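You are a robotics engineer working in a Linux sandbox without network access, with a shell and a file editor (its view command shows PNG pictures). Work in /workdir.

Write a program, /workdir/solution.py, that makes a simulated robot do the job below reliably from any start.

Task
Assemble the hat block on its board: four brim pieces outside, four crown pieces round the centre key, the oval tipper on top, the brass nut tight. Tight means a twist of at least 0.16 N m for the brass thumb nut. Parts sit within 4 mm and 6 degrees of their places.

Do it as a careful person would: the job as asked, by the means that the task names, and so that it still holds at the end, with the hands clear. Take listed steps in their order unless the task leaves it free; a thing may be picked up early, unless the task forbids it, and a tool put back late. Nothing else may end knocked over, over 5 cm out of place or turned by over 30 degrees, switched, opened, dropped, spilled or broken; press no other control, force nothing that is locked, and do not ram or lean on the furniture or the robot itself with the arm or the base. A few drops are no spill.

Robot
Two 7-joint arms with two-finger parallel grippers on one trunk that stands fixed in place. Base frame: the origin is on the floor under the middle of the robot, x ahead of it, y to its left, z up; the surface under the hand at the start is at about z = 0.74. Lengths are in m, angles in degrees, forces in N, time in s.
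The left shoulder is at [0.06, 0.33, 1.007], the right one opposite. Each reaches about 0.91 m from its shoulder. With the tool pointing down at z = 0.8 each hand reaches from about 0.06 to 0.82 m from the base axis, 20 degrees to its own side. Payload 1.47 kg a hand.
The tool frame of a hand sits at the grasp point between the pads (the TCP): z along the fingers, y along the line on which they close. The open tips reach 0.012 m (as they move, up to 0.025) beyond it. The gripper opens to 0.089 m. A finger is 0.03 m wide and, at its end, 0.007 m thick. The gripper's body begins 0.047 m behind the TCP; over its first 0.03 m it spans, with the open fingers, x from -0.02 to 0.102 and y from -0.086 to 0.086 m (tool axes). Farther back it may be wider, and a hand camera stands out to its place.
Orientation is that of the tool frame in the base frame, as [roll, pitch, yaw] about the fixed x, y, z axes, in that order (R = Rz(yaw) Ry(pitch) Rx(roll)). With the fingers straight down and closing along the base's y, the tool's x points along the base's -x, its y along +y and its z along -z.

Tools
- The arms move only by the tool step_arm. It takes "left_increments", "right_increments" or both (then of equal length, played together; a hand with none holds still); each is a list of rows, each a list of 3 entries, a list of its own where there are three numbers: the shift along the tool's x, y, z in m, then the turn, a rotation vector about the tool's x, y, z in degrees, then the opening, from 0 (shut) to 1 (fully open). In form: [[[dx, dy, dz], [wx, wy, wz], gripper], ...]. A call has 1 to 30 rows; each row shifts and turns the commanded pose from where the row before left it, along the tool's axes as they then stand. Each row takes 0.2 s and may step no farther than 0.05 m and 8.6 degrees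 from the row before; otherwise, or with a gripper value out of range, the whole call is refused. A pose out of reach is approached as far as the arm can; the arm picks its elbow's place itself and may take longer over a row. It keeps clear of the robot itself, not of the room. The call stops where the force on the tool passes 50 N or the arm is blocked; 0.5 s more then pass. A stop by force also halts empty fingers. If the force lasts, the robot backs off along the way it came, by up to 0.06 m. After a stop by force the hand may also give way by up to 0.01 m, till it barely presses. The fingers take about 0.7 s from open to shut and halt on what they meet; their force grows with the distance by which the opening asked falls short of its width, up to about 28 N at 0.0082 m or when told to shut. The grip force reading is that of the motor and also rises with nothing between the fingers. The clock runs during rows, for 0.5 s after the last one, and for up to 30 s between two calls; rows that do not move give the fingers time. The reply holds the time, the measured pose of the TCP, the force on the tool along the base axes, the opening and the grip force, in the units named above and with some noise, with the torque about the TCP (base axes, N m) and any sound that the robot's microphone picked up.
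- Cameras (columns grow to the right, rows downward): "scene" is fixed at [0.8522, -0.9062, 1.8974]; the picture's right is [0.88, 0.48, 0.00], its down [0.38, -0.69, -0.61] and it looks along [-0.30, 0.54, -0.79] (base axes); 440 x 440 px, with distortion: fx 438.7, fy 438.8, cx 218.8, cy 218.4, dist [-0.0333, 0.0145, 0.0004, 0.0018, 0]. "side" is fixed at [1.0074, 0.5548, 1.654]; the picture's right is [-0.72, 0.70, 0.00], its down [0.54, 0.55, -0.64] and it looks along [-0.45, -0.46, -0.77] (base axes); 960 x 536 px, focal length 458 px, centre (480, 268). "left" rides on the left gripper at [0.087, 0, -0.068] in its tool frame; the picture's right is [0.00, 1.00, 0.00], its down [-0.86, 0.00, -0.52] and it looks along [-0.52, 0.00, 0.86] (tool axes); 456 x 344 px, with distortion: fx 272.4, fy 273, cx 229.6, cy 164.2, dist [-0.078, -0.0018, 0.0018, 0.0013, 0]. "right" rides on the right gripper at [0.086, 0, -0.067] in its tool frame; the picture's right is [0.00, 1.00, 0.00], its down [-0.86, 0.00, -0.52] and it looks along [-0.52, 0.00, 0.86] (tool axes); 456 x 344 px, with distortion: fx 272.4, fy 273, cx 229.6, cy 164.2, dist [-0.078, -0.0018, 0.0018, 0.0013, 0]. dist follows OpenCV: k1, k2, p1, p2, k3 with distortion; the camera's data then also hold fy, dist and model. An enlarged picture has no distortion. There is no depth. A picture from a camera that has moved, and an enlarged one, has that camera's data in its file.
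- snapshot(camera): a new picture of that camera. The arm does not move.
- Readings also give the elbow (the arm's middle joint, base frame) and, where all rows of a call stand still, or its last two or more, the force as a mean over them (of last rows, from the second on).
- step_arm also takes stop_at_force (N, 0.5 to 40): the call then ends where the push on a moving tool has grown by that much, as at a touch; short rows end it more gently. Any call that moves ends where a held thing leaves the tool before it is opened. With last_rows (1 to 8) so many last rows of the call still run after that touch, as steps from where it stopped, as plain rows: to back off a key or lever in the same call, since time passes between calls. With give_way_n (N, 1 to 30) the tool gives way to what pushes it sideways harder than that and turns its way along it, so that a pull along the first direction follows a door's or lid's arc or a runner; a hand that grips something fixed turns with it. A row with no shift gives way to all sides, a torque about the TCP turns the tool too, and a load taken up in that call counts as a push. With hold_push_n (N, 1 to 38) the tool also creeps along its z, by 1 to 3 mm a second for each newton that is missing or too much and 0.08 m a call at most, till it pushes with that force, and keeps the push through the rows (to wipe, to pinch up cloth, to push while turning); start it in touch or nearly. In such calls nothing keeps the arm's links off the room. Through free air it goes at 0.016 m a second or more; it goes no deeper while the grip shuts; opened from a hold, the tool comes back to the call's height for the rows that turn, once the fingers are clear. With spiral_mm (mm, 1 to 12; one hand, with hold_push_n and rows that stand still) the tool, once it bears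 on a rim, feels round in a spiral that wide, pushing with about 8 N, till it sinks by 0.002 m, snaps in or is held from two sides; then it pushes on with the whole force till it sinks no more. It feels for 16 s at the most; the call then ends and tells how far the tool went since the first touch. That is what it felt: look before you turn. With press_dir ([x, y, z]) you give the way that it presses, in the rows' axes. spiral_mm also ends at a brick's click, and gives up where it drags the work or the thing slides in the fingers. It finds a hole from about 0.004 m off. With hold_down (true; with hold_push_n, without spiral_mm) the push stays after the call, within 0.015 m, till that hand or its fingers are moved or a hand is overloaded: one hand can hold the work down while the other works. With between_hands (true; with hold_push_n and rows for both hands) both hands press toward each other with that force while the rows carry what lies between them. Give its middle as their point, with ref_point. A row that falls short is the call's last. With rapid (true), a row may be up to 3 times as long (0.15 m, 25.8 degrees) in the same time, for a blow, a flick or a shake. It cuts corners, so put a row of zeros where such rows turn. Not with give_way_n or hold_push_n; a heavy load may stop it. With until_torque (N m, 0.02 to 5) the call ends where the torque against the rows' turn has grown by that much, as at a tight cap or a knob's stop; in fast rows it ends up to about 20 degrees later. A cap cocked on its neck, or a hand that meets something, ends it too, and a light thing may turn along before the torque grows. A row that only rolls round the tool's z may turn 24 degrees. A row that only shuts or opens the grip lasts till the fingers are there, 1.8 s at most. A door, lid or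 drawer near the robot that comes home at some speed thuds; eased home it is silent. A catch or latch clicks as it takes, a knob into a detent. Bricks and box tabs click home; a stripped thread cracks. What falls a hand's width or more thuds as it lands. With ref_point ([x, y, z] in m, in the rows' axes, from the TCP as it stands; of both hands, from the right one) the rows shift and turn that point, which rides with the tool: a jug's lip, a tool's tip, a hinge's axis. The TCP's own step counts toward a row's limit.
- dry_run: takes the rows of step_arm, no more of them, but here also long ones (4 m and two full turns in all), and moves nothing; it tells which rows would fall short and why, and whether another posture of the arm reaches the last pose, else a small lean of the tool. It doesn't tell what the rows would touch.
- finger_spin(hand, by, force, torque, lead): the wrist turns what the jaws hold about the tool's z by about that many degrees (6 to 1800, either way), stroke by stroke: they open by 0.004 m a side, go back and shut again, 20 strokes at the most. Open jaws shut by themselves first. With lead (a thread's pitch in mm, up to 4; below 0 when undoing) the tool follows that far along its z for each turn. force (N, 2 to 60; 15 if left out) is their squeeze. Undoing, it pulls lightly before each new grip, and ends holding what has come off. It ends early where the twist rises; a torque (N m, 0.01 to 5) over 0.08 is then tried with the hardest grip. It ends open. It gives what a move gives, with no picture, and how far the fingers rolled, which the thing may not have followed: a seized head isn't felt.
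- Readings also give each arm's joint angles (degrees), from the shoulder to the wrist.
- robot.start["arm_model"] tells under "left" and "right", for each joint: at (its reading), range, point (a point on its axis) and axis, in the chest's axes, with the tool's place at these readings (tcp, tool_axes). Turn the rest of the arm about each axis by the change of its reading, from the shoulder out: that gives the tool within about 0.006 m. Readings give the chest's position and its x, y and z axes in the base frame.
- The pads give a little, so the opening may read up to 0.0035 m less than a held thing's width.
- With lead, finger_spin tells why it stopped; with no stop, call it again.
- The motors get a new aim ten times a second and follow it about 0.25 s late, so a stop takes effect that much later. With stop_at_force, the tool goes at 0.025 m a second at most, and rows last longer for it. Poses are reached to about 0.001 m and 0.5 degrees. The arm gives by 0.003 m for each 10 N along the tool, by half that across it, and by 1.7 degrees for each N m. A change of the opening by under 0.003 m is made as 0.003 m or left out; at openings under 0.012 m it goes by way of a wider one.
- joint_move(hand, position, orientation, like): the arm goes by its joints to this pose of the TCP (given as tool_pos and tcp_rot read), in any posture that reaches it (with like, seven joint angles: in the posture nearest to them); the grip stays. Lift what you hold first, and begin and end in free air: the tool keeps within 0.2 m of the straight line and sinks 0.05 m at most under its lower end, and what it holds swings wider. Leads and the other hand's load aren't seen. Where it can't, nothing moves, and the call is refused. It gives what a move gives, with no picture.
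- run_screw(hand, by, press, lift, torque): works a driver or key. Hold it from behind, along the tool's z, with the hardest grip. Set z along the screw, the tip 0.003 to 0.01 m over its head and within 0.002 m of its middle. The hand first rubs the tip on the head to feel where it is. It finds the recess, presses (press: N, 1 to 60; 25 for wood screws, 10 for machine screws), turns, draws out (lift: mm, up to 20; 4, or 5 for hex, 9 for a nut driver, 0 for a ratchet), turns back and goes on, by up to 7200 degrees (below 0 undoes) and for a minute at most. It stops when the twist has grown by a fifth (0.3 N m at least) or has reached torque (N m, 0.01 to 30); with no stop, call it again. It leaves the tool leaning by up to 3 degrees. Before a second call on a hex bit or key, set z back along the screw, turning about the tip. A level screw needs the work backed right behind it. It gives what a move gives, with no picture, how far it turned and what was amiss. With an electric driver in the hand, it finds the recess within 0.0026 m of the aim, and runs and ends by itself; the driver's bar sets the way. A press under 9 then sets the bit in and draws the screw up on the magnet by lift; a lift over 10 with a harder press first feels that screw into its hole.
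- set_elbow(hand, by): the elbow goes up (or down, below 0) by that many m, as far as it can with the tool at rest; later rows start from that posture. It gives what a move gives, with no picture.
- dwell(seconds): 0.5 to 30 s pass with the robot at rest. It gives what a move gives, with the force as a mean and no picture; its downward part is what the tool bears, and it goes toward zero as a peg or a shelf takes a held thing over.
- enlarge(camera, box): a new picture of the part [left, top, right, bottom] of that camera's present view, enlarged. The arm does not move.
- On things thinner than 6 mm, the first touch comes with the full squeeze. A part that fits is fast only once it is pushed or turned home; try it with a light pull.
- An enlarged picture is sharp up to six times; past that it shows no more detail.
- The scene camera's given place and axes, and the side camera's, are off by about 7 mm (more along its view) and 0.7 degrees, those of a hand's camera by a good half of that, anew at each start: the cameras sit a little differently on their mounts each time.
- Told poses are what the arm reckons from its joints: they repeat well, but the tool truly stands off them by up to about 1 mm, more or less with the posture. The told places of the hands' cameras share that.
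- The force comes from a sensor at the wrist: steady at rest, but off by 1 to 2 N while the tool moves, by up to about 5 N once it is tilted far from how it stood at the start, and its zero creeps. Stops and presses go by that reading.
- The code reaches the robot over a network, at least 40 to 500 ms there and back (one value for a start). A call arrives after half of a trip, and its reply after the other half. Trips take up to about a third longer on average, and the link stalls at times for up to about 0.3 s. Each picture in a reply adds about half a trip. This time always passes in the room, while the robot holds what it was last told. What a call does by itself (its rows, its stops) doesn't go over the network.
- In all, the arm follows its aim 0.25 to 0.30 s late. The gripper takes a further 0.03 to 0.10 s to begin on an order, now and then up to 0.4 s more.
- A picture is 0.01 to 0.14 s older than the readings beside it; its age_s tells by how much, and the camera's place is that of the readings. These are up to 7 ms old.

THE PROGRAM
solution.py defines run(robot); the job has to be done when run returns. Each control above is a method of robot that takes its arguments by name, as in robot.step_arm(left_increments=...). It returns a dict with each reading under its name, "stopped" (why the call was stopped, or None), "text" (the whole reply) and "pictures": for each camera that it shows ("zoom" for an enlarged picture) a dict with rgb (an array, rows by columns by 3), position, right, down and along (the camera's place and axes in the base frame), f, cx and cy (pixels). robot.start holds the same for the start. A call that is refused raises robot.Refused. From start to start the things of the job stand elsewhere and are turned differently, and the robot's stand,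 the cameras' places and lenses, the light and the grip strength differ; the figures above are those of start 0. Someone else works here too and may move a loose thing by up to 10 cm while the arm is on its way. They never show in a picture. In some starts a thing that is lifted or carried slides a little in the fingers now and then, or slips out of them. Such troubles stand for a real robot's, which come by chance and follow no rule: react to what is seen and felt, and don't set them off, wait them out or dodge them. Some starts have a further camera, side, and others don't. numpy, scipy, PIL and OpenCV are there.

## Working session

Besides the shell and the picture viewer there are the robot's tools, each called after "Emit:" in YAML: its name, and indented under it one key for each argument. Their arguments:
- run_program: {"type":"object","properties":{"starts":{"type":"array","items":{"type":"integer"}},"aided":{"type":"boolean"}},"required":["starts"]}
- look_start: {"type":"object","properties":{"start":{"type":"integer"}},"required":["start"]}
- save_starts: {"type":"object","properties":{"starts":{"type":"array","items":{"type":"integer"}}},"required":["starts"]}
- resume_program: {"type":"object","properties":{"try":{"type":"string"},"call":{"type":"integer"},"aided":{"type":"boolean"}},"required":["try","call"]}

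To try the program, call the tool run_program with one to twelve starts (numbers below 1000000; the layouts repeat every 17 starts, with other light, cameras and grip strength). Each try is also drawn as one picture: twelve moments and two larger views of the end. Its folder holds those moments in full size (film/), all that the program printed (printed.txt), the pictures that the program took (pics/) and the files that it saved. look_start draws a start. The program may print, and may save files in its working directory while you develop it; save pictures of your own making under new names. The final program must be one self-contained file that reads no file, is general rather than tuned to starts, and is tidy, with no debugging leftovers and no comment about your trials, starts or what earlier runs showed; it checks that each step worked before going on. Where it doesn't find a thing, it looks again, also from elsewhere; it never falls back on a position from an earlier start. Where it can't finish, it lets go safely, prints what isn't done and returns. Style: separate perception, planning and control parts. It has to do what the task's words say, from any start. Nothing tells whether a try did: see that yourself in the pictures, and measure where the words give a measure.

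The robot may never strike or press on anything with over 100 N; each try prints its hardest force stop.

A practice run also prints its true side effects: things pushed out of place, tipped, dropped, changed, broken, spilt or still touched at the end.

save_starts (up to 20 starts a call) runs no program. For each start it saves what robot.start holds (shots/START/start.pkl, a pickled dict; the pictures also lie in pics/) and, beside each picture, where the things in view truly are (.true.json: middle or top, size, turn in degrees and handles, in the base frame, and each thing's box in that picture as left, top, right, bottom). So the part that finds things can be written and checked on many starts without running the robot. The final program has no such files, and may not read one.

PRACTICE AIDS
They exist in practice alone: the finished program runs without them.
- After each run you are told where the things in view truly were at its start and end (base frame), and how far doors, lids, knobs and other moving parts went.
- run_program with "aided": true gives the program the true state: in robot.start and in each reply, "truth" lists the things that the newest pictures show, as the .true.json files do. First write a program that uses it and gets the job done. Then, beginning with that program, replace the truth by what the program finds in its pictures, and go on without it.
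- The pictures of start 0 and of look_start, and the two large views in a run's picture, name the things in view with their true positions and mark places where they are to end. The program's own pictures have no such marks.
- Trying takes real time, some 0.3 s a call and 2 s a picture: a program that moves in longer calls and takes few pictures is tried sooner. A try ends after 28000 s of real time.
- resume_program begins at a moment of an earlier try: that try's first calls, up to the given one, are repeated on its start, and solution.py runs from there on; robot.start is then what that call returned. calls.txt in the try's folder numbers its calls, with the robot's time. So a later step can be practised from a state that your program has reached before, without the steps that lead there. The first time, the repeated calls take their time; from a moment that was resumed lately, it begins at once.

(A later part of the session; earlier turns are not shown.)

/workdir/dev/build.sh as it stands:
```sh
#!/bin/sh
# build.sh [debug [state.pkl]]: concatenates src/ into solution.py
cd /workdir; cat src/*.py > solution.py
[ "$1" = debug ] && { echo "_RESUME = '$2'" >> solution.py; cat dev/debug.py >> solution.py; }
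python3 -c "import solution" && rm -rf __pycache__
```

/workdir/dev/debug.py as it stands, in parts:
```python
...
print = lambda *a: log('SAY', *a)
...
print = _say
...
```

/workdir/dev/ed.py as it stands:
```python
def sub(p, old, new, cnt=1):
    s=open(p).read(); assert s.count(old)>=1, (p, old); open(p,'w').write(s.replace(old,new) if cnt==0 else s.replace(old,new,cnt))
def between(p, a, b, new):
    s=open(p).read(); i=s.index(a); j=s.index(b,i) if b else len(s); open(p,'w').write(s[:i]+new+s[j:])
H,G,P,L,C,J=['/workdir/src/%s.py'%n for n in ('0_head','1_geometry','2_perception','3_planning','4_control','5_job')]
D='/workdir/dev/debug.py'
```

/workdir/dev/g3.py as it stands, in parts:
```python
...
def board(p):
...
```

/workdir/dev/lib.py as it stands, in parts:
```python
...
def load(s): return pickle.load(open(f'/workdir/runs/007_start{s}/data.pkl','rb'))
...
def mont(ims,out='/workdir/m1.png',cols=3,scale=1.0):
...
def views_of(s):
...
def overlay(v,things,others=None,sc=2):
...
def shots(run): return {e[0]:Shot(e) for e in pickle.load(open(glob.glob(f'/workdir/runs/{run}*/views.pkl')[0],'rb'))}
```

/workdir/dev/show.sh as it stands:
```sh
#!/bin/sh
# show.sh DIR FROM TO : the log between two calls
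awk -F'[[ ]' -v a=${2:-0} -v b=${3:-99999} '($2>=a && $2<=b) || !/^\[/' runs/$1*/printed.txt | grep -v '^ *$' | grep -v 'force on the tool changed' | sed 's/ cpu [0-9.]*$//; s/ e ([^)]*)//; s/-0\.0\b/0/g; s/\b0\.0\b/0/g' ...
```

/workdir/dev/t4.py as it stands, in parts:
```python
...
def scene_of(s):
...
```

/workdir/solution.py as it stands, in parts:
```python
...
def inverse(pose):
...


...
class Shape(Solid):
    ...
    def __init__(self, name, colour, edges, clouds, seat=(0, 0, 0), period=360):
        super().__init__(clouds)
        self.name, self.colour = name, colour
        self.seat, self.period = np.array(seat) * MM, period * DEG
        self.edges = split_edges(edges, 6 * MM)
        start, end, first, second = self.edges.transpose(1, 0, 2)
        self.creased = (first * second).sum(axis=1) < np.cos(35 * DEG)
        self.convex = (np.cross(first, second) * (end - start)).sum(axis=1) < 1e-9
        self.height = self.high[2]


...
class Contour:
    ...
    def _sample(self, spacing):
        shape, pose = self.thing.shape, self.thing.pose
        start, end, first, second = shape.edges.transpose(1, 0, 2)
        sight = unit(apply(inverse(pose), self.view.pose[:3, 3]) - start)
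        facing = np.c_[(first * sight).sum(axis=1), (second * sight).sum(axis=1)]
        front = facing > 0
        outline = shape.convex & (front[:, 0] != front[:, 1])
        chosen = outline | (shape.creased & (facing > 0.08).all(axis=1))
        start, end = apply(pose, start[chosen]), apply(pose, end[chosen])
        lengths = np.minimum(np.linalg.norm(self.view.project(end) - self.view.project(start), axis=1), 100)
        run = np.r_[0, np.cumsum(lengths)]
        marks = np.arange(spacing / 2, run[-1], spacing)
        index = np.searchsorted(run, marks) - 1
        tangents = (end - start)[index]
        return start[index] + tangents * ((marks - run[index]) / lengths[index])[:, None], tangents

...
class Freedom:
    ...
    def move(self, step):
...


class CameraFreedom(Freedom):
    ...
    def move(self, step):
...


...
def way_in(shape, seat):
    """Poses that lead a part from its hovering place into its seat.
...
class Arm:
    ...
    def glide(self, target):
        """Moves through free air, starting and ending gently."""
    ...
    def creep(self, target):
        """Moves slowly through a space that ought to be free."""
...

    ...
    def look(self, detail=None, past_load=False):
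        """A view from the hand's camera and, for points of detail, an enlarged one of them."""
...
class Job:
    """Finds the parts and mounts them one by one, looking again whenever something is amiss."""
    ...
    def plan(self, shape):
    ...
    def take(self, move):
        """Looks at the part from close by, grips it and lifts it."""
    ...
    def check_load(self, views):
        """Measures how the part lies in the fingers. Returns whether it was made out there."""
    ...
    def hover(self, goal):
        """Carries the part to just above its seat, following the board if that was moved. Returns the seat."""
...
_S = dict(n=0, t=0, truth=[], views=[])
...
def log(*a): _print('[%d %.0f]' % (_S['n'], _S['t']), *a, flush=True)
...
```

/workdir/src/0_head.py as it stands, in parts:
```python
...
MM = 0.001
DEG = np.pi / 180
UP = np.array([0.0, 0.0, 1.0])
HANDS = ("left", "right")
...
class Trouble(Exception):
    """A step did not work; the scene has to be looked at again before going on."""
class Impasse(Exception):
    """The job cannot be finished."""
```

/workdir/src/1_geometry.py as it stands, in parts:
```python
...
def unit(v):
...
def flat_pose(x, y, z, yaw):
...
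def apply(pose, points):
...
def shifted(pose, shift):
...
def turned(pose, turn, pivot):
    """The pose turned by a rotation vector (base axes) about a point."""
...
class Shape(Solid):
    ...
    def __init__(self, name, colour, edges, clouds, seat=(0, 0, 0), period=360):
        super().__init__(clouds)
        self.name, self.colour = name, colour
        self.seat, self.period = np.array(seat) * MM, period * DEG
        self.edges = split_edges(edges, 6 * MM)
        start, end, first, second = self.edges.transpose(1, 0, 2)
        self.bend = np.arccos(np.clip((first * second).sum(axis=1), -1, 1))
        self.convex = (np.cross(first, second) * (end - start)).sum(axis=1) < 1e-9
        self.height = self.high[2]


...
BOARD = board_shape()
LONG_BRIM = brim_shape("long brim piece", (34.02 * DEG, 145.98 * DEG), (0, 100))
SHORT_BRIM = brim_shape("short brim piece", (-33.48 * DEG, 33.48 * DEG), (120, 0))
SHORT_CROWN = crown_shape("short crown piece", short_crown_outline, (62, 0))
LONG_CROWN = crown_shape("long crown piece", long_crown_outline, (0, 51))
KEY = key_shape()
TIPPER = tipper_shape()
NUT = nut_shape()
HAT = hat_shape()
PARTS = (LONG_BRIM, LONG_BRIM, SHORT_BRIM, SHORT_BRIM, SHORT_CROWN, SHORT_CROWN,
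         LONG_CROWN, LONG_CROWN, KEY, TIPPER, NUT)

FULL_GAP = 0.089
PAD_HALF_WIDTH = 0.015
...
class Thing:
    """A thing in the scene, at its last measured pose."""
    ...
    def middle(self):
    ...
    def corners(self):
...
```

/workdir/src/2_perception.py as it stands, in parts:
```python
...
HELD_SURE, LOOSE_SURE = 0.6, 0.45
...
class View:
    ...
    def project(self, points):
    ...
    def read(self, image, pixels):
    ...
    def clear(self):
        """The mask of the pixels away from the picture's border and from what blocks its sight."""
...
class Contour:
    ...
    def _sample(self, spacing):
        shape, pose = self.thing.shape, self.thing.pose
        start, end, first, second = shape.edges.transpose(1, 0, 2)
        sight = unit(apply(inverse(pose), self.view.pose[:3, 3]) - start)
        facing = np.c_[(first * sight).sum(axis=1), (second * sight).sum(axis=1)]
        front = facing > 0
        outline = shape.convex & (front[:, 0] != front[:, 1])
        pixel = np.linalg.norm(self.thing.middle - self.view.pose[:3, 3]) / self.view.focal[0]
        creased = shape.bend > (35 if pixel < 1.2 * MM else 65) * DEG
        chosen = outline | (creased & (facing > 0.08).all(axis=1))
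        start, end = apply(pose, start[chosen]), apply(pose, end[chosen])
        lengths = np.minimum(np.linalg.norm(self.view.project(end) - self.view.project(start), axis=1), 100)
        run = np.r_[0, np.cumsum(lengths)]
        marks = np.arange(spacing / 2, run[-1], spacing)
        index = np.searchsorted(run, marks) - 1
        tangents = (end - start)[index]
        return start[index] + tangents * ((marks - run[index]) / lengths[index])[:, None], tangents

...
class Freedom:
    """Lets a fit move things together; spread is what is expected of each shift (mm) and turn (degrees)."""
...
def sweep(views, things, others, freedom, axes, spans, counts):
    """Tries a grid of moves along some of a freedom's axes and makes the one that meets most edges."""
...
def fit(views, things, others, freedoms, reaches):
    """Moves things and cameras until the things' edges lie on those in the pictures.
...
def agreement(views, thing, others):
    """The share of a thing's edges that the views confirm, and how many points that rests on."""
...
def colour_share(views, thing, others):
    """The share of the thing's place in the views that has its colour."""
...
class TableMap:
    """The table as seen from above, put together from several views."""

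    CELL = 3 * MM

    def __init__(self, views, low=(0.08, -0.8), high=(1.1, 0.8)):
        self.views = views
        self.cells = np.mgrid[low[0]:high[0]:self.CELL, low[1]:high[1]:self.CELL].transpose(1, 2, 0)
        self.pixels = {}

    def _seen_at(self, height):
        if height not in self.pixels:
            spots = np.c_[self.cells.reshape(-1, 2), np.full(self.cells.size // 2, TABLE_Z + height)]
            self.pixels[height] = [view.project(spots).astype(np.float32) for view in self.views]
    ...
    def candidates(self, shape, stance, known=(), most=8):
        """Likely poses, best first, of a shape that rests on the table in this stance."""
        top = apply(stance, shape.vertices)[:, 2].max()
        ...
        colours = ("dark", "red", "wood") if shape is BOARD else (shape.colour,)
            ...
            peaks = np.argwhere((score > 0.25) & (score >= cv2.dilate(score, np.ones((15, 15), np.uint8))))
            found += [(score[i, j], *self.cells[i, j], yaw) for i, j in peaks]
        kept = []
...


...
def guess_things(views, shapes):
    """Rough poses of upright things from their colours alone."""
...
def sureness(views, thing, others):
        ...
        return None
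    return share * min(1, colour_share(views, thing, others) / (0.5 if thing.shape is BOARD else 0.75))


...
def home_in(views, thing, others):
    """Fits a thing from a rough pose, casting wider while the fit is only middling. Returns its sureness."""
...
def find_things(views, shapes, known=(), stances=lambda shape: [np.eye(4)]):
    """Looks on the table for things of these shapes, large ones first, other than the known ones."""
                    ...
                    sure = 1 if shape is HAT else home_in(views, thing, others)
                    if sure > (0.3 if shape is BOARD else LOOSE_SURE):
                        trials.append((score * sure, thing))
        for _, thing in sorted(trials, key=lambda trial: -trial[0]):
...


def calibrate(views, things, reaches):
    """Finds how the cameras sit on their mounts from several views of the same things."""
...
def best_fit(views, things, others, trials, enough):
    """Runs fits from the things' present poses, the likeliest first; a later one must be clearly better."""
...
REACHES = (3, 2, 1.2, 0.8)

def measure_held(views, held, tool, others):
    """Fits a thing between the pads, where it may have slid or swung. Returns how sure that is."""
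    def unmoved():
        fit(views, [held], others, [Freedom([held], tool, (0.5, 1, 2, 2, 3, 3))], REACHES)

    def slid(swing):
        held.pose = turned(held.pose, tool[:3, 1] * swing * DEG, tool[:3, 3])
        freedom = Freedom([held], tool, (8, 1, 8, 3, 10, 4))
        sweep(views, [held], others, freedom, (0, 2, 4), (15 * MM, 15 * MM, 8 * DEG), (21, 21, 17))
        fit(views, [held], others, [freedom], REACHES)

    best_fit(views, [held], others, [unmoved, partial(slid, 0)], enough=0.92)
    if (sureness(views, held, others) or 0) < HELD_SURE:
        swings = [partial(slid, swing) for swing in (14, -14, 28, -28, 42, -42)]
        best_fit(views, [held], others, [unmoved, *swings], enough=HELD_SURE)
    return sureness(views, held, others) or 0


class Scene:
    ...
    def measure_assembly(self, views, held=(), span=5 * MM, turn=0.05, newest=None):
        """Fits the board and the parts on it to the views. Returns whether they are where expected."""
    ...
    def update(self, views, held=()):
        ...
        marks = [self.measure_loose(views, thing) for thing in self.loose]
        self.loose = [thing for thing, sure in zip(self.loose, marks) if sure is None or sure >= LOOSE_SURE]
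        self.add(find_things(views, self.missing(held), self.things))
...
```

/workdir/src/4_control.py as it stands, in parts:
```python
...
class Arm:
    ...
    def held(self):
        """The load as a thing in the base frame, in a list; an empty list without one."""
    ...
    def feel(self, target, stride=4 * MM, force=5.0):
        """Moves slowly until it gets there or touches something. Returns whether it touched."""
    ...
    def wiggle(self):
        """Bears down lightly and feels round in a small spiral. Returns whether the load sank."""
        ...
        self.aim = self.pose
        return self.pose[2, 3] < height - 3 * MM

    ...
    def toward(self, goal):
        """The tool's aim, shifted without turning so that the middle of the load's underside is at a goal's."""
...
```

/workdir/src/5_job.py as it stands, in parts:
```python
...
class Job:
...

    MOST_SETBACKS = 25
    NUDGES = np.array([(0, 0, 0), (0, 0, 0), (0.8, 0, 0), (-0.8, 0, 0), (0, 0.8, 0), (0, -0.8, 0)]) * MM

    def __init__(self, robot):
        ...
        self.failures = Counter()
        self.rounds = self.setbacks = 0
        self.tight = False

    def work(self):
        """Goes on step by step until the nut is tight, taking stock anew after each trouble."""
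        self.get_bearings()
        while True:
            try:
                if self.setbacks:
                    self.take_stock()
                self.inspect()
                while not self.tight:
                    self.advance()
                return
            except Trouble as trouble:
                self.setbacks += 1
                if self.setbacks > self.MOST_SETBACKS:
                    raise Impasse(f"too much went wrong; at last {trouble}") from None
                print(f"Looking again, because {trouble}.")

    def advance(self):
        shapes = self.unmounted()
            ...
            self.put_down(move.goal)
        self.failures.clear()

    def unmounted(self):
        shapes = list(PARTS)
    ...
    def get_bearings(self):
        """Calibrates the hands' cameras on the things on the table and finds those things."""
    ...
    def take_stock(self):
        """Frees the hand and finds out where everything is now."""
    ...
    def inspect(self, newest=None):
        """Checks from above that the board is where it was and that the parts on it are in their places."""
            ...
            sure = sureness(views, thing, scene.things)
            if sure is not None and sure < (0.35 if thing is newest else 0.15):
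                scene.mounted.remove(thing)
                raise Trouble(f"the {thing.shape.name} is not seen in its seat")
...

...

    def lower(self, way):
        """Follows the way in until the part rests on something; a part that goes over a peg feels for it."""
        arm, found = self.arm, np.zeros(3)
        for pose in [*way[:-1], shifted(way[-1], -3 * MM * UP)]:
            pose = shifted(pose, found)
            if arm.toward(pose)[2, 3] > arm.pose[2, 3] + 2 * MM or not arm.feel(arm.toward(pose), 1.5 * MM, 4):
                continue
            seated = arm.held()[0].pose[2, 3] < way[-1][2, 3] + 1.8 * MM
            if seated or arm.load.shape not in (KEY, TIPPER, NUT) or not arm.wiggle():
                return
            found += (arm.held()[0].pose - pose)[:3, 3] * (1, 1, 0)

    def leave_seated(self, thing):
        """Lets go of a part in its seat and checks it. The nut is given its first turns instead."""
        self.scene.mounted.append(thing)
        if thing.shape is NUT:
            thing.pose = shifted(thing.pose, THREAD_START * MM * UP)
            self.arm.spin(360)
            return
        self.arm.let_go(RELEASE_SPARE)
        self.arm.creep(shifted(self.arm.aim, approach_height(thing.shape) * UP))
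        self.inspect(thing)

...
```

```bash
cd /workdir; export OMP_NUM_THREADS=1 OPENBLAS_NUM_THREADS=1; python3 - <<'E'
exec(open('/workdir/dev/ed.py').read())
sub(G,"        self.bend = np.arccos(np.clip((first * second).sum(axis=1), -1, 1))\n","        self.creased = (first * second).sum(axis=1) < np.cos(35 * DEG)\n")
sub(P,"""        pixel = np.linalg.norm(self.thing.middle - self.view.pose[:3, 3]) / self.view.focal[0]
        creased = shape.bend > (35 if pixel < 1.2 * MM else 65) * DEG
        chosen = outline | (creased & (facing > 0.08).all(axis=1))
""","""        chosen = outline | (shape.creased & (facing > 0.08).all(axis=1))
""")
sub(P,"""    return share * min(1, colour_share(views, thing, others) / (0.5 if thing.shape is BOARD else 0.75))
""","""    usual_edges, usual_colour = {BOARD: (0.65, 0.5), NUT: (0.75, 0.75)}.get(thing.shape, (1, 0.75))
    return min(1, share / usual_edges) * min(1, colour_share(views, thing, others) / usual_colour)
""")
sub(P,"""                    if sure > (0.3 if shape is BOARD else LOOSE_SURE):
""","""                    witnesses = sum(agreement([view], thing, others)[1] >= 12 for view in views)
                    if sure > (0.5 if witnesses > 1 else 0.75):
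""")
sub(P,"if sure is None or sure >= LOOSE_SURE]","if sure is None or sure >= 0.35]")
between(P,"def measure_held(","    best_fit(views, [held], others, [unmoved, partial",'''def measure_held(views, held, tool, others):
    """Fits a thing between the pads, where it may have slid or swung. Returns how sure that is."""
    play = 3
    if held.shape in FLAT_SIDED:
        normals = np.r_[held.pose[:3, :3].T, -held.pose[:3, :3].T]
        held.pose = turned(held.pose, np.cross(normals[np.argmax(normals @ tool[:3, 1])], tool[:3, 1]), tool[:3, 3])
        play = 0.05

    def unmoved():
        fit(views, [held], others, [Freedom([held], tool, (0.5, 1, 2, play, 2, play))], REACHES)

    def slid(swing):
        held.pose = turned(held.pose, tool[:3, 1] * swing * DEG, tool[:3, 3])
        freedom = Freedom([held], tool, (8, 1, 8, play, 10, play))
        sweep(views, [held], others, freedom, (0, 2, 4), (15 * MM, 15 * MM, 8 * DEG), (21, 21, 17))
        fit(views, [held], others, [freedom], REACHES)

''')
sub(G,"         LONG_CROWN, LONG_CROWN, KEY, TIPPER, NUT)\n","         LONG_CROWN, LONG_CROWN, KEY, TIPPER, NUT)\nFLAT_SIDED = (SHORT_CROWN, KEY)\n")
between(J,"    def work(self):","    def advance(",'''    def work(self):
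        """Goes on step by step until the nut is tight, taking stock anew after each trouble."""
        self.get_bearings()
        setbacks = Counter()
        while not self.tight:
            try:
                if setbacks:
                    self.take_stock()
                self.inspect()
                while not self.tight:
                    self.advance()
            except Trouble as trouble:
                setbacks[len(self.scene.mounted)] += 1
                if setbacks[len(self.scene.mounted)] > self.PATIENCE:
                    raise Impasse(trouble) from None
                print(f"Looking again, because {trouble}.")

''')
sub(J,"    MOST_SETBACKS = 25\n","    PATIENCE = 10\n")
sub(J,"self.rounds = self.setbacks = 0","self.rounds = 0")
sub(J,"""            if sure is not None and sure < (0.35 if thing is newest else 0.15):
""","""            covered = thing.shape is KEY and thing is not scene.mounted[-1]
            if not covered and sure is not None and sure < (0.35 if thing is newest else 0.2):
""")
sub(J,"""            self.failures.clear()
            raise Trouble(f"no way""","""            self.failures.clear()
            self.scene.loose = [thing for thing in self.scene.loose if thing.shape is not shape]
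            raise Trouble(f"no way""")
between(J,"    def lower(self, way):","    def leave_seated",'''    def lower(self, way):
        """Follows the way in until the part rests on something.

        A part that goes over a peg is first pressed harder, in case it only rubs, and then feels for the peg.
        """
        arm, found = self.arm, np.zeros(3)

        def stuck():
            return arm.load.shape in (KEY, TIPPER, NUT) and arm.held()[0].pose[2, 3] > way[-1][2, 3] + 1.8 * MM

        for pose in [*way[:-1], shifted(way[-1], -3 * MM * UP)]:
            pose = shifted(pose, found)
            if arm.toward(pose)[2, 3] > arm.pose[2, 3] + 2 * MM or not arm.feel(arm.toward(pose), 1.5 * MM, 4):
                continue
            if stuck() and not arm.feel(arm.toward(pose), 1.2 * MM, 9):
                continue
            if not (stuck() and arm.wiggle()):
                return
            found += (arm.held()[0].pose - pose)[:3, 3] * (1, 1, 0)

''')
sub(C,"return self.pose[2, 3] < height - 3 * MM","return self.pose[2, 3] < height - 2.5 * MM")
E
dev/build.sh debug /workdir/runs/017_start6/state0432.pkl; ls runs/017_start6/state04*; python3 dev/t6.py 017_start6 13 | grep -v guess | cut -c1-300
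```

```text
runs/017_start6/state0432.pkl
017_start6
  cal [ 2.9 -1.1  5.9  0.3  0.2  0.2] [ 1.2 -0.8 -3.  -0.1  0.5  0.3]
  cal [ 2.7 -1.1  6.1  0.3  0.3  0.3] [ 1.2 -0.8 -3.2 -0.1  0.5  0.3]
   13 h(-3,1,-0)0.22 lbp(-0,1,-0)0.81 lbp(-0,0,-0)0.76 lcp(-1,2,0)0.94 lcp(-1,2,0)0.91 b(-1,1,1)0.86 sbp(-1,-0,-0)0.83 ck(-1,1,-0)0.88 sbp(1,0,0)0.77 scp(-1,1,0)0.90 scp(-1,2,0)0.85 tn(-1,1,3)0.92 t(-1,1,-0)0.93 23s
13
  cal [-4.8  2.8 -1.9  0.3 -0.2 -0.1] [ 4.7  2.6 -0.6 -0.2  0.  -0.3]
  cal [-4.7  3.4 -2.   0.3 -0.3 -0.1] [ 4.6  3.1 -0.7 -0.2  0.1 -0.4]
   12 ?0.24 b(-0,-1,-0)0.87 lcp(-1,-1,-0)0.88 lbp(-0,-1,0)0.76 lbp(0,-1,0)0.73 lcp(-1,-0,0)0.85 sbp(-1,0,-0)0.75 ck(-1,-0,-0)0.86 sbp(0,-1,-0)0.73 scp(-0,-1,-0)0.81 scp(-0,-1,-0)0.87 t(0,-1,-0)0.85 21s
```

```bash
cd /workdir; export OMP_NUM_THREADS=1 OPENBLAS_NUM_THREADS=1; cat > /tmp/n.py <<'E'
exec(open('/workdir/dev/t6.py').read().split("if __name__")[0])
V,c=views_of(13); V=[v for v in V if v.name in HANDS]; T=V[0].truth
calibrate(V,guess_things(V,[LONG_BRIM,LONG_CROWN,SHORT_BRIM]*2),(12,9,6,4,3,2))
th=find_things(V,[BOARD,HAT,*PARTS]); nut=[t for t in T if t.shape is NUT][0]; print(nut.middle)
print([(round(s,2),p[:2,3].round(3)) for s,p in TableMap(V).candidates(NUT,np.eye(4),[t for t in th if t.shape is not NUT])])
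print(home_in(V,nut,th),[(round(float(a),2),b) for a,b in (agreement([v],nut,th) for v in V)])
ims=[]
for v in V:
    if agreement([v],nut,th)[1]:
        u=v.project(nut.middle[None])[0].astype(int); im=overlay(v,[nut],th,4); im=np.pad(im,((120,120),(120,120),(0,0))); ims.append(im[u[1]*4:u[1]*4+240,u[0]*4:u[0]*4+240])
mont(ims,cols=5)
E
python3 /tmp/n.py
```

```text
[ 0.29   -0.489   0.7503]
[(np.float32(0.81), array([ 0.293, -0.491])), (np.float32(0.75), array([0.233, 0.721])), (np.float32(0.64), array([0.761, 0.742])), (np.float32(0.61), array([0.515, 0.754])), (np.float32(0.6), array([0.944, 0.706])), (np.float32(0.58), array([0.845, 0.775])), (np.float32(0.57), array([0.902, 0.778])), (np.float32(0.57), array([0.575, 0.727]))]
0.6868980720532322 [(0.0, 0), (0.0, 0), (0.0, 0), (0.0, 0), (0.0, 0), (0.0, 0), (0.0, 0), (0.52, 28), (0.0, 0), (0.0, 0), (0.0, 0), (0.0, 0), (0.0, 0), (0.0, 0)]
```

View /workdir/m1.png

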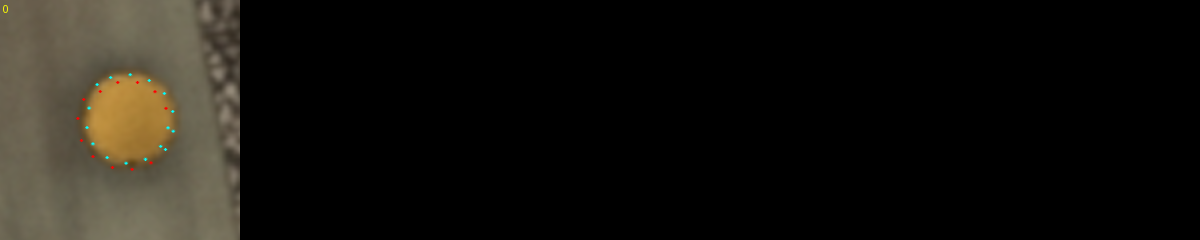

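```bash
cd /workdir; export OMP_NUM_THREADS=1 OPENBLAS_NUM_THREADS=1; python3 - <<'E'
exec(open('/workdir/dev/ed.py').read())
sub(P,"""                    witnesses = sum(agreement([view], thing, others)[1] >= 12 for view in views)
                    if sure > (0.5 if witnesses > 1 else 0.75):
""","""                    if sure > 0.5:
""")
sub(P,"found += [(score[i, j], *self.cells[i, j], yaw) for i, j in peaks]","found += [(score[i, j], *self.cells[i, j], yaw) for i, j in peaks if abs(self.cells[i, j, 1]) < self.WORK_AREA]")
sub(P,"    CELL = 3 * MM\n","    CELL = 3 * MM\n    WORK_AREA = 0.67\n")
E
python3 - <<'E'
exec(open('/workdir/dev/t4.py').read().split("def describe")[0])
A=np.array([[*t.corners[:,:2].min(0),*t.corners[:,:2].max(0)] for s in range(17) for t in scene_of(s).loose]); print(A.min(0).round(3),A.max(0).round(3))
A=np.array([t.middle[:2] for s in range(17) for t in scene_of(s).loose]); print(A.min(0).round(3),A.max(0).round(3))
E
dev/build.sh debug /workdir/runs/017_start6/state0432.pkl
```

```text
[ 0.2   -0.592  0.249 -0.511] [0.817 0.572 0.924 0.671]
[ 0.23  -0.553] [0.869 0.607]
```

Emit:
resume_program:
  try: "017_start6"
  call: 432
  aided: true

```text
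start 6: the program ran to its end; ended at 1288 s after 225 calls; force stops 0; side effects: none; picture: runs/018_start6/film.png
truly, at the start (base frame, m): block board middle [0.5, -0.02, 0.817], turned -90.0 degrees; long brim piece middle [0.372, 0.318, 0.751], turned 94.0 degrees; long brim piece middle [0.527, 0.302, 0.751], turned -94.0 degrees; short brim piece middle [0.684, 0.236, 0.751], turned 33.0 degrees; short brim piece middle [0.869, 0.302, 0.751], turned 143.0 degrees; short crown piece middle [0.39, -0.553, 0.79], turned -137.0 degrees; short crown piece middle [0.474, -0.26, 0.79], turned -47.0 degrees; long crown piece middle [0.666, -0.293, 0.79], turned 147.0 degrees; long crown piece middle [0.665, -0.501, 0.79], turned 27.0 degrees; centre key block middle [0.515, -0.479, 0.798], turned -97.0 degrees; oval tipper middle [0.355, -0.287, 0.75], turned -100.0 degrees; brass thumb nut middle [0.386, -0.43, 0.75], turned 27.0 degrees
truly, at the end (base frame, m): block board middle [0.5, -0.02, 0.817], turned -90.0 degrees; long brim piece middle [0.408, -0.02, 0.771], turned 90.0 degrees; long brim piece middle [0.592, -0.02, 0.771], turned -90.0 degrees; short brim piece middle [0.501, 0.099, 0.771], turned 90.0 degrees; short brim piece middle [0.5, -0.14, 0.771], turned -90.0 degrees; short crown piece middle [0.499, -0.084, 0.81], turned -90.0 degrees; short crown piece middle [0.5, 0.044, 0.81], turned 90.0 degrees; long crown piece middle [0.555, -0.02, 0.81], turned -90.0 degrees; long crown piece middle [0.445, -0.02, 0.81], turned 90.0 degrees; centre key block middle [0.5, -0.02, 0.818], turned 89.0 degrees; oval tipper middle [0.499, -0.02, 0.87], turned -91.0 degrees; brass thumb nut middle [0.492, -0.017, 0.898], turned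 180.0 degrees
```

```bash
cd /workdir; W=330 dev/show.sh 018 455 540 | sed 's/TRUE board.*ck(/ck(/' | cut -c1-300
```

```text
[455 910]   held 0.88 (1.0 0.3 -0.5|0.3 0.3 0)
[455 910]   asm True 0.88 [499.4 -19.4 740.3] 89.84 (0.6 0.6 0|0 0 -0.5) (0.2 0.6 0|0 0 -0.2) (0.2 0.3 0|0 0 -0.7)
[455 910]   snug (-0.2 -0.3 0|0 0 -0.7)
[456 912]   feel  (-0.4 0.8 0.4|-0.3 0.3 0.1) [-0.3  0.4 -0.5] 
[460 918]   square (-0.4 0.5 0.3|-0.3 0.3 0.1)
[461 922]   feel TOUCH (0.5 0.1 5.4|-0.4 0.3 0.1) [-0.4 -0.1 -0.5] [23.5, 17.2, 13.0, 106.4, -5.2, 57.3, -50.3]
[462 924]   feel  (-0.7 -0.6 0.7|0.1 0 0) [-0.1  0.7 -0.2] 
[463 927]   feel TOUCH (0.1 -0.1 2.9|0.2 -0.2 0) [-0.2 -0.1  0.8] [23.5, 18.1, 13.0, 108.1, -5.5, 54.5, -50.1]
[464 927]   held 0.87 (0.5 0.3 -0.3|0.3 0.6 0.1)
[465 929]   gap 58.5 -> 58.0 [-0.2  0.1  0.2]
[466 932]   feel  (-0.4 -0.3 0.4|0.1 0 0) [-0.3  0.1  0.3] 
[471 937]   asm True 0.87 [498.6 -20.3 739.5] 89.90 (0.3 0.7 0|0 0 -0.2) (0.2 0.2 0|0 0 -0.7) (-0.3 -0.6 0|0 0 -0.8)
[471 937] INSP 0.74 0.76 0.74 0.78 0.93 0.93 0.90 0.94 -1.00 0.92 ck(0 0 -0.8|-1 t0) t(0 0 -0.7|-1 t0)
[471 937] PLAN thumb nut right at [ 0.387 -0.428] c0.0 p0 r0 g(-0,0) o60 seat[ 0.5  -0.02]
[474 945]   gap 89.0 -> 88.8 [-0.1  0.2 -0.1]
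[476 946]   loose 0.91 [ 385.7 -428.3  750.3] -0.3
[477 948]   gap 60.2 -> 60.0 [-0.2  0.2 -0.2]
[480 958]   feel  (0.5 0.6 0|-0.1 0 -0.1) [-0.5 -0.2 -0.3] 
[481 958]   loose 0.92 [ 385.8 -429.6  750.3] -0.3
[482 960]   feel  (-0.5 -0.2 -0.4|-0.1 0 -0.1) [ 0.1  0.1 -0.1] 
[483 963]   feel  (-0.4 -0.3 -0.9|-0.1 0 -0.1) [-0.2  0.   0. ] 
[484 964]   gap 0 -> 37.2 [-0.3 -0.2 -0.1]
[489 974]   held 1.00 (-0.8 0.5 0.3|0.2 0.1 -0.3)
[489 974]   asm True 0.87 [499.1 -20.1 740.2] 89.88 (0.2 0.7 0|0 0 -0.2) (0.2 0.2 0|0 0 -0.7) (-0.3 -0.4 0|0 0 -0.8)
[489 974]   snug (0 0 0|0 0 0)
[491 979]   feel  (-0.4 -0.2 0|0.1 -0.1 0.2) [-0.4 -0.1 -1. ] 
[493 979]   held 1.00 (-1.7 0.1 0.8|0.1 -0.7 -0.4)
[493 979]   asm True 0.87 [499.1 -20.1 740.3] 89.88 (0.2 0.7 0|0 0 -0.2) (0.2 0.2 0|0 0 -0.7) (-0.3 -0.3 0|0 0 -0.9)
[493 979]   snug (0 0 0|0 0 0)
[494 981]   feel  (0.1 0.2 -0.1|0.1 0.3 0.3) [-0.3  0.3 -1. ] 
[498 987]   square (-0.3 0.5 0.3|-0.2 -0.1 0.1)
[499 989]   feel  (-0.1 0.5 0.2|-0.2 -0.1 0.1) [ 0.1  0.2 -1.1] 
[500 991]   feel TOUCH (0.2 0.5 5.2|-0.2 -0.1 0.1) [0.  0.  0.4] [13.7, 16.3, 24.0, 105.6, -8.3, 59.0, 18.9]
[501 992]   feel  (-0.1 0.2 5.2|0.1 -0.3 0) [-1.2 -0.1  7.8] 
[502 992]   held 1.00 (-1.8 -0.1 1.1|-0.1 -0.6 -0.2)
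[503 1025]   stopped finger_spin the grip shut on nothing
[503 1025]   spin ['right_tool_pos: [0.4923, -0.0179, 0.9322]', 'right_tcp_rot: [-179.3, -0.4, 62.3]', 'right_wrist_force: [-0.8, 1.7, 2.8]', 'right_ft_torque: [0.04, 0.04, -0.03]', 'right_finger_gap: 0.02', 'right_finger_force: 20.1', 'fingers rolled: 320.0', 'strokes: 3', 'stopped: the grip shut o
[504 1026]   feel TOUCH (-4.3 1.2 7.8|0.5 0.2 0.1) [-1.5  2.2  2.3] [13.1, 15.6, 24.5, 105.7, -6.8, 60.1, -22.1]
[504 1026] SAY Looking again, because the hand touched something on its way.
[504 1026]   TRUTH btn[0.492, -0.016, 0.898] y-177.0 t49
[505 1028]   stopped step_arm stopped in row 2 (right hand): the held thing left the tool; the commanded pose is now the measured one
[505 1028] SAY A viewpoint was left out: a move was stopped (stopped in row 2 (right hand): the held thing left the tool; the commanded pose is now the measured one).
[505 1028]   TRUTH btn[0.492, -0.017, 0.898] y180.0 t48
[512 1035]   asm True 0.68 [499.  -20.1 740.1] 89.92 (0.2 0.2 0|0 0 -0.7) (-0.3 0.2 0|0 0 -0.9) (0.3 0.3 8.7|0 0 -0.1)
[512 1035] UPDATE True 3 missing []
[515 1040]   asm True 0.74 [498.5 -20.2 739.7] 89.91 (0.2 0.2 0|0 0 -0.7) (-0.3 0.3 0|0 0 -0.9) (0.2 0.3 8.7|0 0 -0.1)
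[515 1040] SAY Looking again, because the thumb nut is not seen in its seat.
[515 1040]   TRUTH btn[0.492, -0.017, 0.898] y180.0 t48
[524 1052]   asm True 0.70 [498.4 -19.5 740.4] 89.96 (0.2 0.8 0|0 0 -0.1) (0.2 0.2 0|0 0 -0.7) (-0.3 0.2 0|0 0 -0.9)
[524 1052] UPDATE True 3 missing ['thumb nut']
```

```bash
cd /workdir; ls runs/018_start6/ | grep -E 'state|o50|o49'; head -3 runs/018_start6/calls.txt; grep -n -E '^(471|49[0-9]) ' runs/018_start6/calls.txt; cat > dev/x_nut.py <<'E'

def _nut_true(arm):
    arm.look(); t=[t for t in _S['truth'] if 'nut' in t['name']]
    return t and (t[0]['centre'], t[0].get('tilt'), t[0].get('foot_top_z'))
def _work(job):
    job.get_bearings(); move=job.plan(NUT); job.arm,job.grip=job.rig.arms[move.hand],move.grip; arm=job.arm
    job.take(move); goal=job.hover(move.goal)
    for off in ((0,0),(1.5,0),(-1.5,0),(0,1.5),(0,-1.5),(0.7,0.7),(-0.7,-0.7),(2.5,0)):
        g=shifted(goal,np.array([*off,0])*MM); top=way_in(NUT,g)[0]
        arm.creep(top@inverse(arm.load.pose)); arm.creep(arm.toward(shifted(g,15*MM*UP)))
        arm.feel(arm.toward(g),1.2*MM,4)
        rel=lambda: ((arm.held()[0].pose-goal)[:3,3]*1e3).round(1)
        log('X off',off,'touch at',rel(),arm.force)
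        arm.wiggle()
        log('X after',rel(),arm.force,_nut_true(arm)); job.check_load(arm.look())
        arm.glide(shifted(arm.aim,0.012*UP))
    raise Impasse('test')
Job.work=_work
Job.finish=lambda job:None
E
dev/build.sh debug /workdir/runs/018_start6/state0471.pkl; cat dev/x_nut.py >> solution.py
```

```text
o493_asm.jpg
o493_held.jpg
o502_held.jpg
state0435.pkl
state0471.pkl
1 3.8 s joint_move
2 5.0 s step_arm
3 10.5 s joint_move
471:471 937.8 s enlarge
490:490 976.8 s step_arm
491:491 978.6 s step_arm
492:492 978.9 s snapshot
493:493 979.4 s enlarge
494:494 981.2 s step_arm
495:495 982.6 s step_arm
496:496 984.1 s step_arm
497:497 985.5 s step_arm
498:498 987.0 s step_arm
499:499 988.6 s step_arm
```

Emit:
resume_program:
  try: "018_start6"
  call: 471
  aided: true

```text
start 6: the program ran to its end; ended at 1084 s after 78 calls; force stops 0; side effects: hat knob is still touched; picture: runs/019_start6/film.png
truly, at the start (base frame, m): block board middle [0.5, -0.02, 0.817], turned -90.0 degrees; long brim piece middle [0.372, 0.318, 0.751], turned 94.0 degrees; long brim piece middle [0.527, 0.302, 0.751], turned -94.0 degrees; short brim piece middle [0.684, 0.236, 0.751], turned 33.0 degrees; short brim piece middle [0.869, 0.302, 0.751], turned 143.0 degrees; short crown piece middle [0.39, -0.553, 0.79], turned -137.0 degrees; short crown piece middle [0.474, -0.26, 0.79], turned -47.0 degrees; long crown piece middle [0.666, -0.293, 0.79], turned 147.0 degrees; long crown piece middle [0.665, -0.501, 0.79], turned 27.0 degrees; centre key block middle [0.515, -0.479, 0.798], turned -97.0 degrees; oval tipper middle [0.355, -0.287, 0.75], turned -100.0 degrees; brass thumb nut middle [0.386, -0.43, 0.75], turned 27.0 degrees
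truly, at the end (base frame, m): block board middle [0.5, -0.02, 0.817], turned -90.0 degrees; long brim piece middle [0.407, -0.02, 0.771], turned 90.0 degrees; long brim piece middle [0.592, -0.02, 0.771], turned -90.0 degrees; short brim piece middle [0.501, 0.099, 0.771], turned 90.0 degrees; short brim piece middle [0.5, -0.139, 0.771], turned -90.0 degrees; short crown piece middle [0.499, -0.084, 0.81], turned -90.0 degrees; short crown piece middle [0.499, 0.044, 0.81], turned 90.0 degrees; long crown piece middle [0.555, -0.02, 0.81], turned -90.0 degrees; long crown piece middle [0.445, -0.02, 0.81], turned 90.0 degrees; centre key block middle [0.5, -0.02, 0.818], turned 89.0 degrees; oval tipper middle [0.5, -0.02, 0.87], turned -91.0 degrees; brass thumb nut middle [0.5, -0.02, 0.91], turned 67.0 degrees; blocked hat middle [0.86, 0.0, 0.792], turned -90.0 degrees
```

```bash
cd /workdir; W=600 dev/show.sh 019 485 560 | grep -E ' X |spin|held|asm' | sed "s/'right_tool_pos.*'the right tool/'/; s/; the commanded.*//; s/asm True \(.\{30\}\).*/asm \1/" | cut -c1-200
```

```text
[489 972]   held 1.00 (-1.5 0.5 2.1|-0.1 -0.5 0)
[489 972]   asm 0.87 [498.8 -20.3 740.2] 89.88
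[493 977]   held 1.00 (-2.0 0.5 2.4|0 -0.7 -0.4)
[493 977]   asm 0.86 [499.1 -20.1 740.1] 89.87
[496 983] X off (0, 0) touch at [ 0.2 -0.3 11.1] [-0.2  0.   0.2]
[497 988]   stopped step_arm stopped in row 1 (right hand): it sank and bears again, or is held from two sides
[497 988]   spin [' went since the first touch: [-0.0023, -0.001, -0.006]', 'stopped in row 1 (right hand): it sank and bears again, or is held from two sides
[498 988] X after [-1.6 -1.2  5. ] [1.  0.8 0.7] ([0.5, -0.02, 0.899], 0, [0.889, 0.909])
[499 988]   held 1.00 (-2.1 0.1 2.0|0.3 -1.1 0)
[503 995] X off (1.5, 0) touch at [ 1.6 -0.1 10.5] [-0.1  0.3  0.3]
[504 1001]   stopped step_arm stopped in row 1 (right hand): it sank and bears again, or is held from two sides
[504 1001]   spin [' went since the first touch: [-0.0041, -0.001, -0.0055]', 'stopped in row 1 (right hand): it sank and bears again, or is held from two sides
[505 1001] X after [-2.3 -1.2  5. ] [ 0.5 -0.1  0.6] ([0.5, -0.02, 0.899], 0, [0.889, 0.909])
[506 1001]   held 1.00 (-1.7 -0.2 2.1|0.7 -1.9 -0.1)
[510 1008] X off (-1.5, 0) touch at [-1.8  0.  10. ] [-0.6  0.   0. ]
[511 1014]   stopped step_arm stopped in row 1 (right hand): it sank and bears again, or is held from two sides
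[511 1014]   spin [' went since the first touch: [-0.0009, -0.0007, -0.0049]', 'stopped in row 1 (right hand): it sank and bears again, or is held from two sides
[512 1014] X after [-2.4 -0.7  4.9] [-0.1  0.5  0.2] ([0.5, -0.02, 0.899], 0, [0.889, 0.909])
[513 1014]   held 1.00 (-1.2 -0.3 2.4|-0.2 -2.8 -0.1)
[517 1022] X off (0, 1.5) touch at [ 0.7  1.9 10.1] [0.  0.6 0.2]
[518 1028]   stopped step_arm stopped in row 1 (right hand): it sank and bears again, or is held from two sides
[518 1028]   spin [' went since the first touch: [-0.0033, -0.0026, -0.0058]', 'stopped in row 1 (right hand): it sank and bears again, or is held from two sides
[519 1028] X after [-2.3 -0.9  4.1] [0.5 0.2 0.8] ([0.5, -0.02, 0.899], 0, [0.889, 0.909])
[520 1028]   held 1.00 (-0.8 -0.1 1.7|0 -3.7 0.1)
[524 1035] X off (0, -1.5) touch at [ 0.3 -1.3 10.3] [-0.1  0.5  0.6]
[525 1041]   stopped step_arm stopped in row 1 (right hand): it sank and bears again, or is held from two sides
[525 1041]   spin [' went since the first touch: [-0.0032, 0.0002, -0.0055]', 'stopped in row 1 (right hand): it sank and bears again, or is held from two sides
[526 1041] X after [-2.3 -1.1  4.8] [1.  0.4 0.9] ([0.5, -0.02, 0.899], 0, [0.889, 0.909])
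[527 1041]   held 1.00 (-0.3 -0.3 1.8|0 -4.6 0.5)
[531 1048] X off (0.7, 0.7) touch at [0.8 0.7 9.7] [0.1 0.5 0.2]
[532 1054]   stopped step_arm stopped in row 1 (right hand): it sank and bears again, or is held from two sides
[532 1054]   spin [' went since the first touch: [-0.0038, -0.0017, -0.0057]', 'stopped in row 1 (right hand): it sank and bears again, or is held from two sides
[533 1054] X after [-2.6 -0.7  3.9] [0.4 0.2 1. ] ([0.5, -0.02, 0.899], 0, [0.889, 0.909])
[534 1054]   held 1.00 (0.2 0.1 1.5|0.2 -5.6 0.4)
[538 1061] X off (-0.7, -0.7) touch at [-0.3 -0.8  9.8] [0.4 0.3 0.4]
[539 1066]   stopped step_arm stopped in row 1 (right hand): it sank and bears again, or is held from two sides
[539 1066]   spin [' went since the first touch: [-0.0021, -0.0003, -0.0056]', 'stopped in row 1 (right hand): it sank and bears again, or is held from two sides
[540 1066] X after [-2.5 -0.9  4.1] [ 0.3 -0.1  0.9] ([0.5, -0.02, 0.899], 0, [0.889, 0.909])
[541 1066]   held 1.00 (0.6 0.3 0.8|0.4 -5.9 0.5)
[545 1073] X off (2.5, 0) touch at [ 2.5  0.4 10.1] [0.3 0.3 0.2]
[546 1082]   stopped step_arm stopped in row 1 (right hand): it sank and bears again, or is held from two sides
[546 1082]   spin [' went since the first touch: [-0.0048, -0.0016, -0.006]', 'stopped in row 1 (right hand): it sank and bears again, or is held from two sides
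[547 1082] X after [-2.4 -1.   4.3] [1.2 0.5 0.5] ([0.5, -0.02, 0.899], 0, [0.889, 0.909])
[548 1082]   held 1.00 (1.0 0.6 0.4|0.1 -6.6 0.3)
```

View /workdir/runs/018_start6/o493_held.jpg

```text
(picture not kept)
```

```bash
cd /workdir; export OMP_NUM_THREADS=1 OPENBLAS_NUM_THREADS=1; cat > /tmp/n.py <<'E'
exec(open('/workdir/dev/lib.py').read())
from scipy.ndimage import map_coordinates
def ring_score(v,P,r,z,arc):
    eye=apply(inverse(P),v.pose[:3,3]); a0=np.arctan2(eye[1],eye[0])+(np.pi if arc=='far' else 0)
    a=a0+np.linspace(-.6,.6,40)
    pt=lambda r: v.project(apply(P,np.c_[r*np.cos(a),r*np.sin(a),np.full(40,z)]*MM))
    u=pt(r); n=unit(pt(r+.1)-u)
    f=lambda q: np.stack([map_coordinates(v.tone[...,c],q.T[::-1],order=1) for c in range(3)],1)
    ok=v.read(v.clear,u)
    return (np.linalg.norm(f(u+.7*n)-f(u-.7*n),axis=1)*ok).mean()
def peaks(xs,ys):
    ys=np.array(ys); return [(round(float(xs[i]),1),round(float(ys[i]),1)) for i in range(1,len(xs)-1) if ys[i]>ys[i-1] and ys[i]>=ys[i+1] and ys[i]>.3]
for run,ks in (('019',(498,505,512,526,540)),('016',(512,514,516,518,520,523))):
    S=shots(run)
    for k in ks:
        s=S[k]; t=[t for t in s.truth if 'nut' in t['name']][0]; v=s.views[0]
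        if run=='016': s.scene.measure_assembly(s.views,[Thing(NUT,flat_pose(*s.scene.board.pose[:2,3],t['centre'][2]-.01,0))])
        P=flat_pose(*s.scene.board.pose[:2,3],t['centre'][2]-.01,0)
        zs=np.arange(0,24,.1)
        print(run,k,'tool-board',((s.tool[:3,3]-P[:3,3])*1e3).round(1),'near r19',peaks(zs,[ring_score(v,P,19,z,'near') for z in zs]),'near r16.5',peaks(zs[150:],[ring_score(v,P,16.5,z,'near') for z in zs[150:]]),'far r16.5',peaks(zs[150:],[ring_score(v,P,16.5,z,'far') for z in zs[150:]]))
E
python3 /tmp/n.py
```

```text
019 498 tool-board [-0.3  0.1 27.9] near r19 [(6.1, 3.6), (18.3, 1.6), (19.1, 1.6), (21.7, 1.1)] near r16.5 [(15.5, 1.7), (18.6, 1.1), (20.9, 0.8)] far r16.5 [(20.2, 2.3), (22.4, 0.9), (23.5, 0.7)]
019 505 tool-board [-0.8 -0.3 27.5] near r19 [(5.8, 3.8), (19.1, 1.8), (21.4, 1.3), (23.7, 0.8)] near r16.5 [(15.2, 1.7), (15.4, 1.7), (15.7, 1.7), (18.3, 1.4), (20.6, 1.0)] far r16.5 [(20.0, 2.3), (22.1, 0.7), (22.7, 0.7), (23.0, 0.8)]
019 512 tool-board [-1.1 -0.5 27.6] near r19 [(5.5, 3.8), (17.7, 1.6), (21.4, 1.1), (23.6, 0.9)] near r16.5 [(18.1, 1.1), (20.3, 1.1)] far r16.5 [(19.8, 2.5), (21.4, 0.9), (22.4, 0.7), (23.5, 0.8)]
019 526 tool-board [-2.  -0.8 27. ] near r19 [(5.8, 3.7), (17.9, 1.6), (21.7, 0.6)] near r16.5 [(18.0, 0.6), (20.6, 1.0)] far r16.5 [(20.0, 3.1), (21.6, 0.8), (22.1, 0.7), (23.5, 1.0)]
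019 540 tool-board [-2.8 -0.7 26. ] near r19 [(5.9, 3.9), (18.0, 1.7), (22.2, 0.7)] near r16.5 [(18.3, 0.6), (20.8, 1.0)] far r16.5 [(20.0, 3.9), (21.8, 0.7), (22.7, 0.7), (23.3, 0.7), (23.7, 0.8)]
016 512 tool-board [-0.3  0.3 32.4] near r19 [(6.1, 0.9), (17.9, 1.6), (19.4, 1.7), (22.0, 1.8), (23.8, 2.9)] near r16.5 [(15.5, 1.1), (16.3, 1.5), (18.8, 1.6), (20.7, 3.2)] far r16.5 [(20.3, 1.3), (22.2, 0.8)]
016 514 tool-board [-0.7  1.1 33.3] near r19 [(6.4, 3.0), (18.7, 1.2), (19.9, 1.0), (22.3, 1.0)] near r16.5 [(15.7, 1.4), (19.1, 0.9), (21.3, 0.7)] far r16.5 [(20.6, 2.1), (22.9, 0.9)]
016 516 tool-board [-1.8  0.5 33.5] near r19 [(6.7, 1.9), (18.5, 1.2), (20.1, 1.3), (22.6, 1.5)] near r16.5 [(15.4, 1.0), (17.1, 1.2), (19.5, 1.4), (21.5, 2.0)] far r16.5 [(21.0, 2.1)]
016 518 tool-board [-0.4  1.1 33.2] near r19 [(4.6, 0.6), (6.3, 0.8), (18.0, 1.6), (19.5, 1.5), (22.2, 1.6), (22.6, 1.6)] near r16.5 [(16.2, 1.1), (18.6, 1.4), (20.7, 3.3)] far r16.5 [(20.4, 1.3), (23.6, 0.4)]
016 520 tool-board [-0.7  0.7 34.7] near r19 [(2.8, 0.6), (6.6, 1.8), (18.4, 1.3), (20.0, 1.5), (22.5, 1.5)] near r16.5 [(15.4, 1.1), (17.1, 1.2), (19.4, 1.4), (21.4, 1.9)] far r16.5 [(20.9, 2.2)]
016 523 tool-board [-1.4  0.9 74.9] near r19 [(2.7, 0.6), (6.6, 1.1), (18.0, 1.4), (20.7, 0.7)] near r16.5 [(16.0, 0.6), (18.5, 0.6), (21.2, 1.1)] far r16.5 [(21.1, 2.5)]
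```

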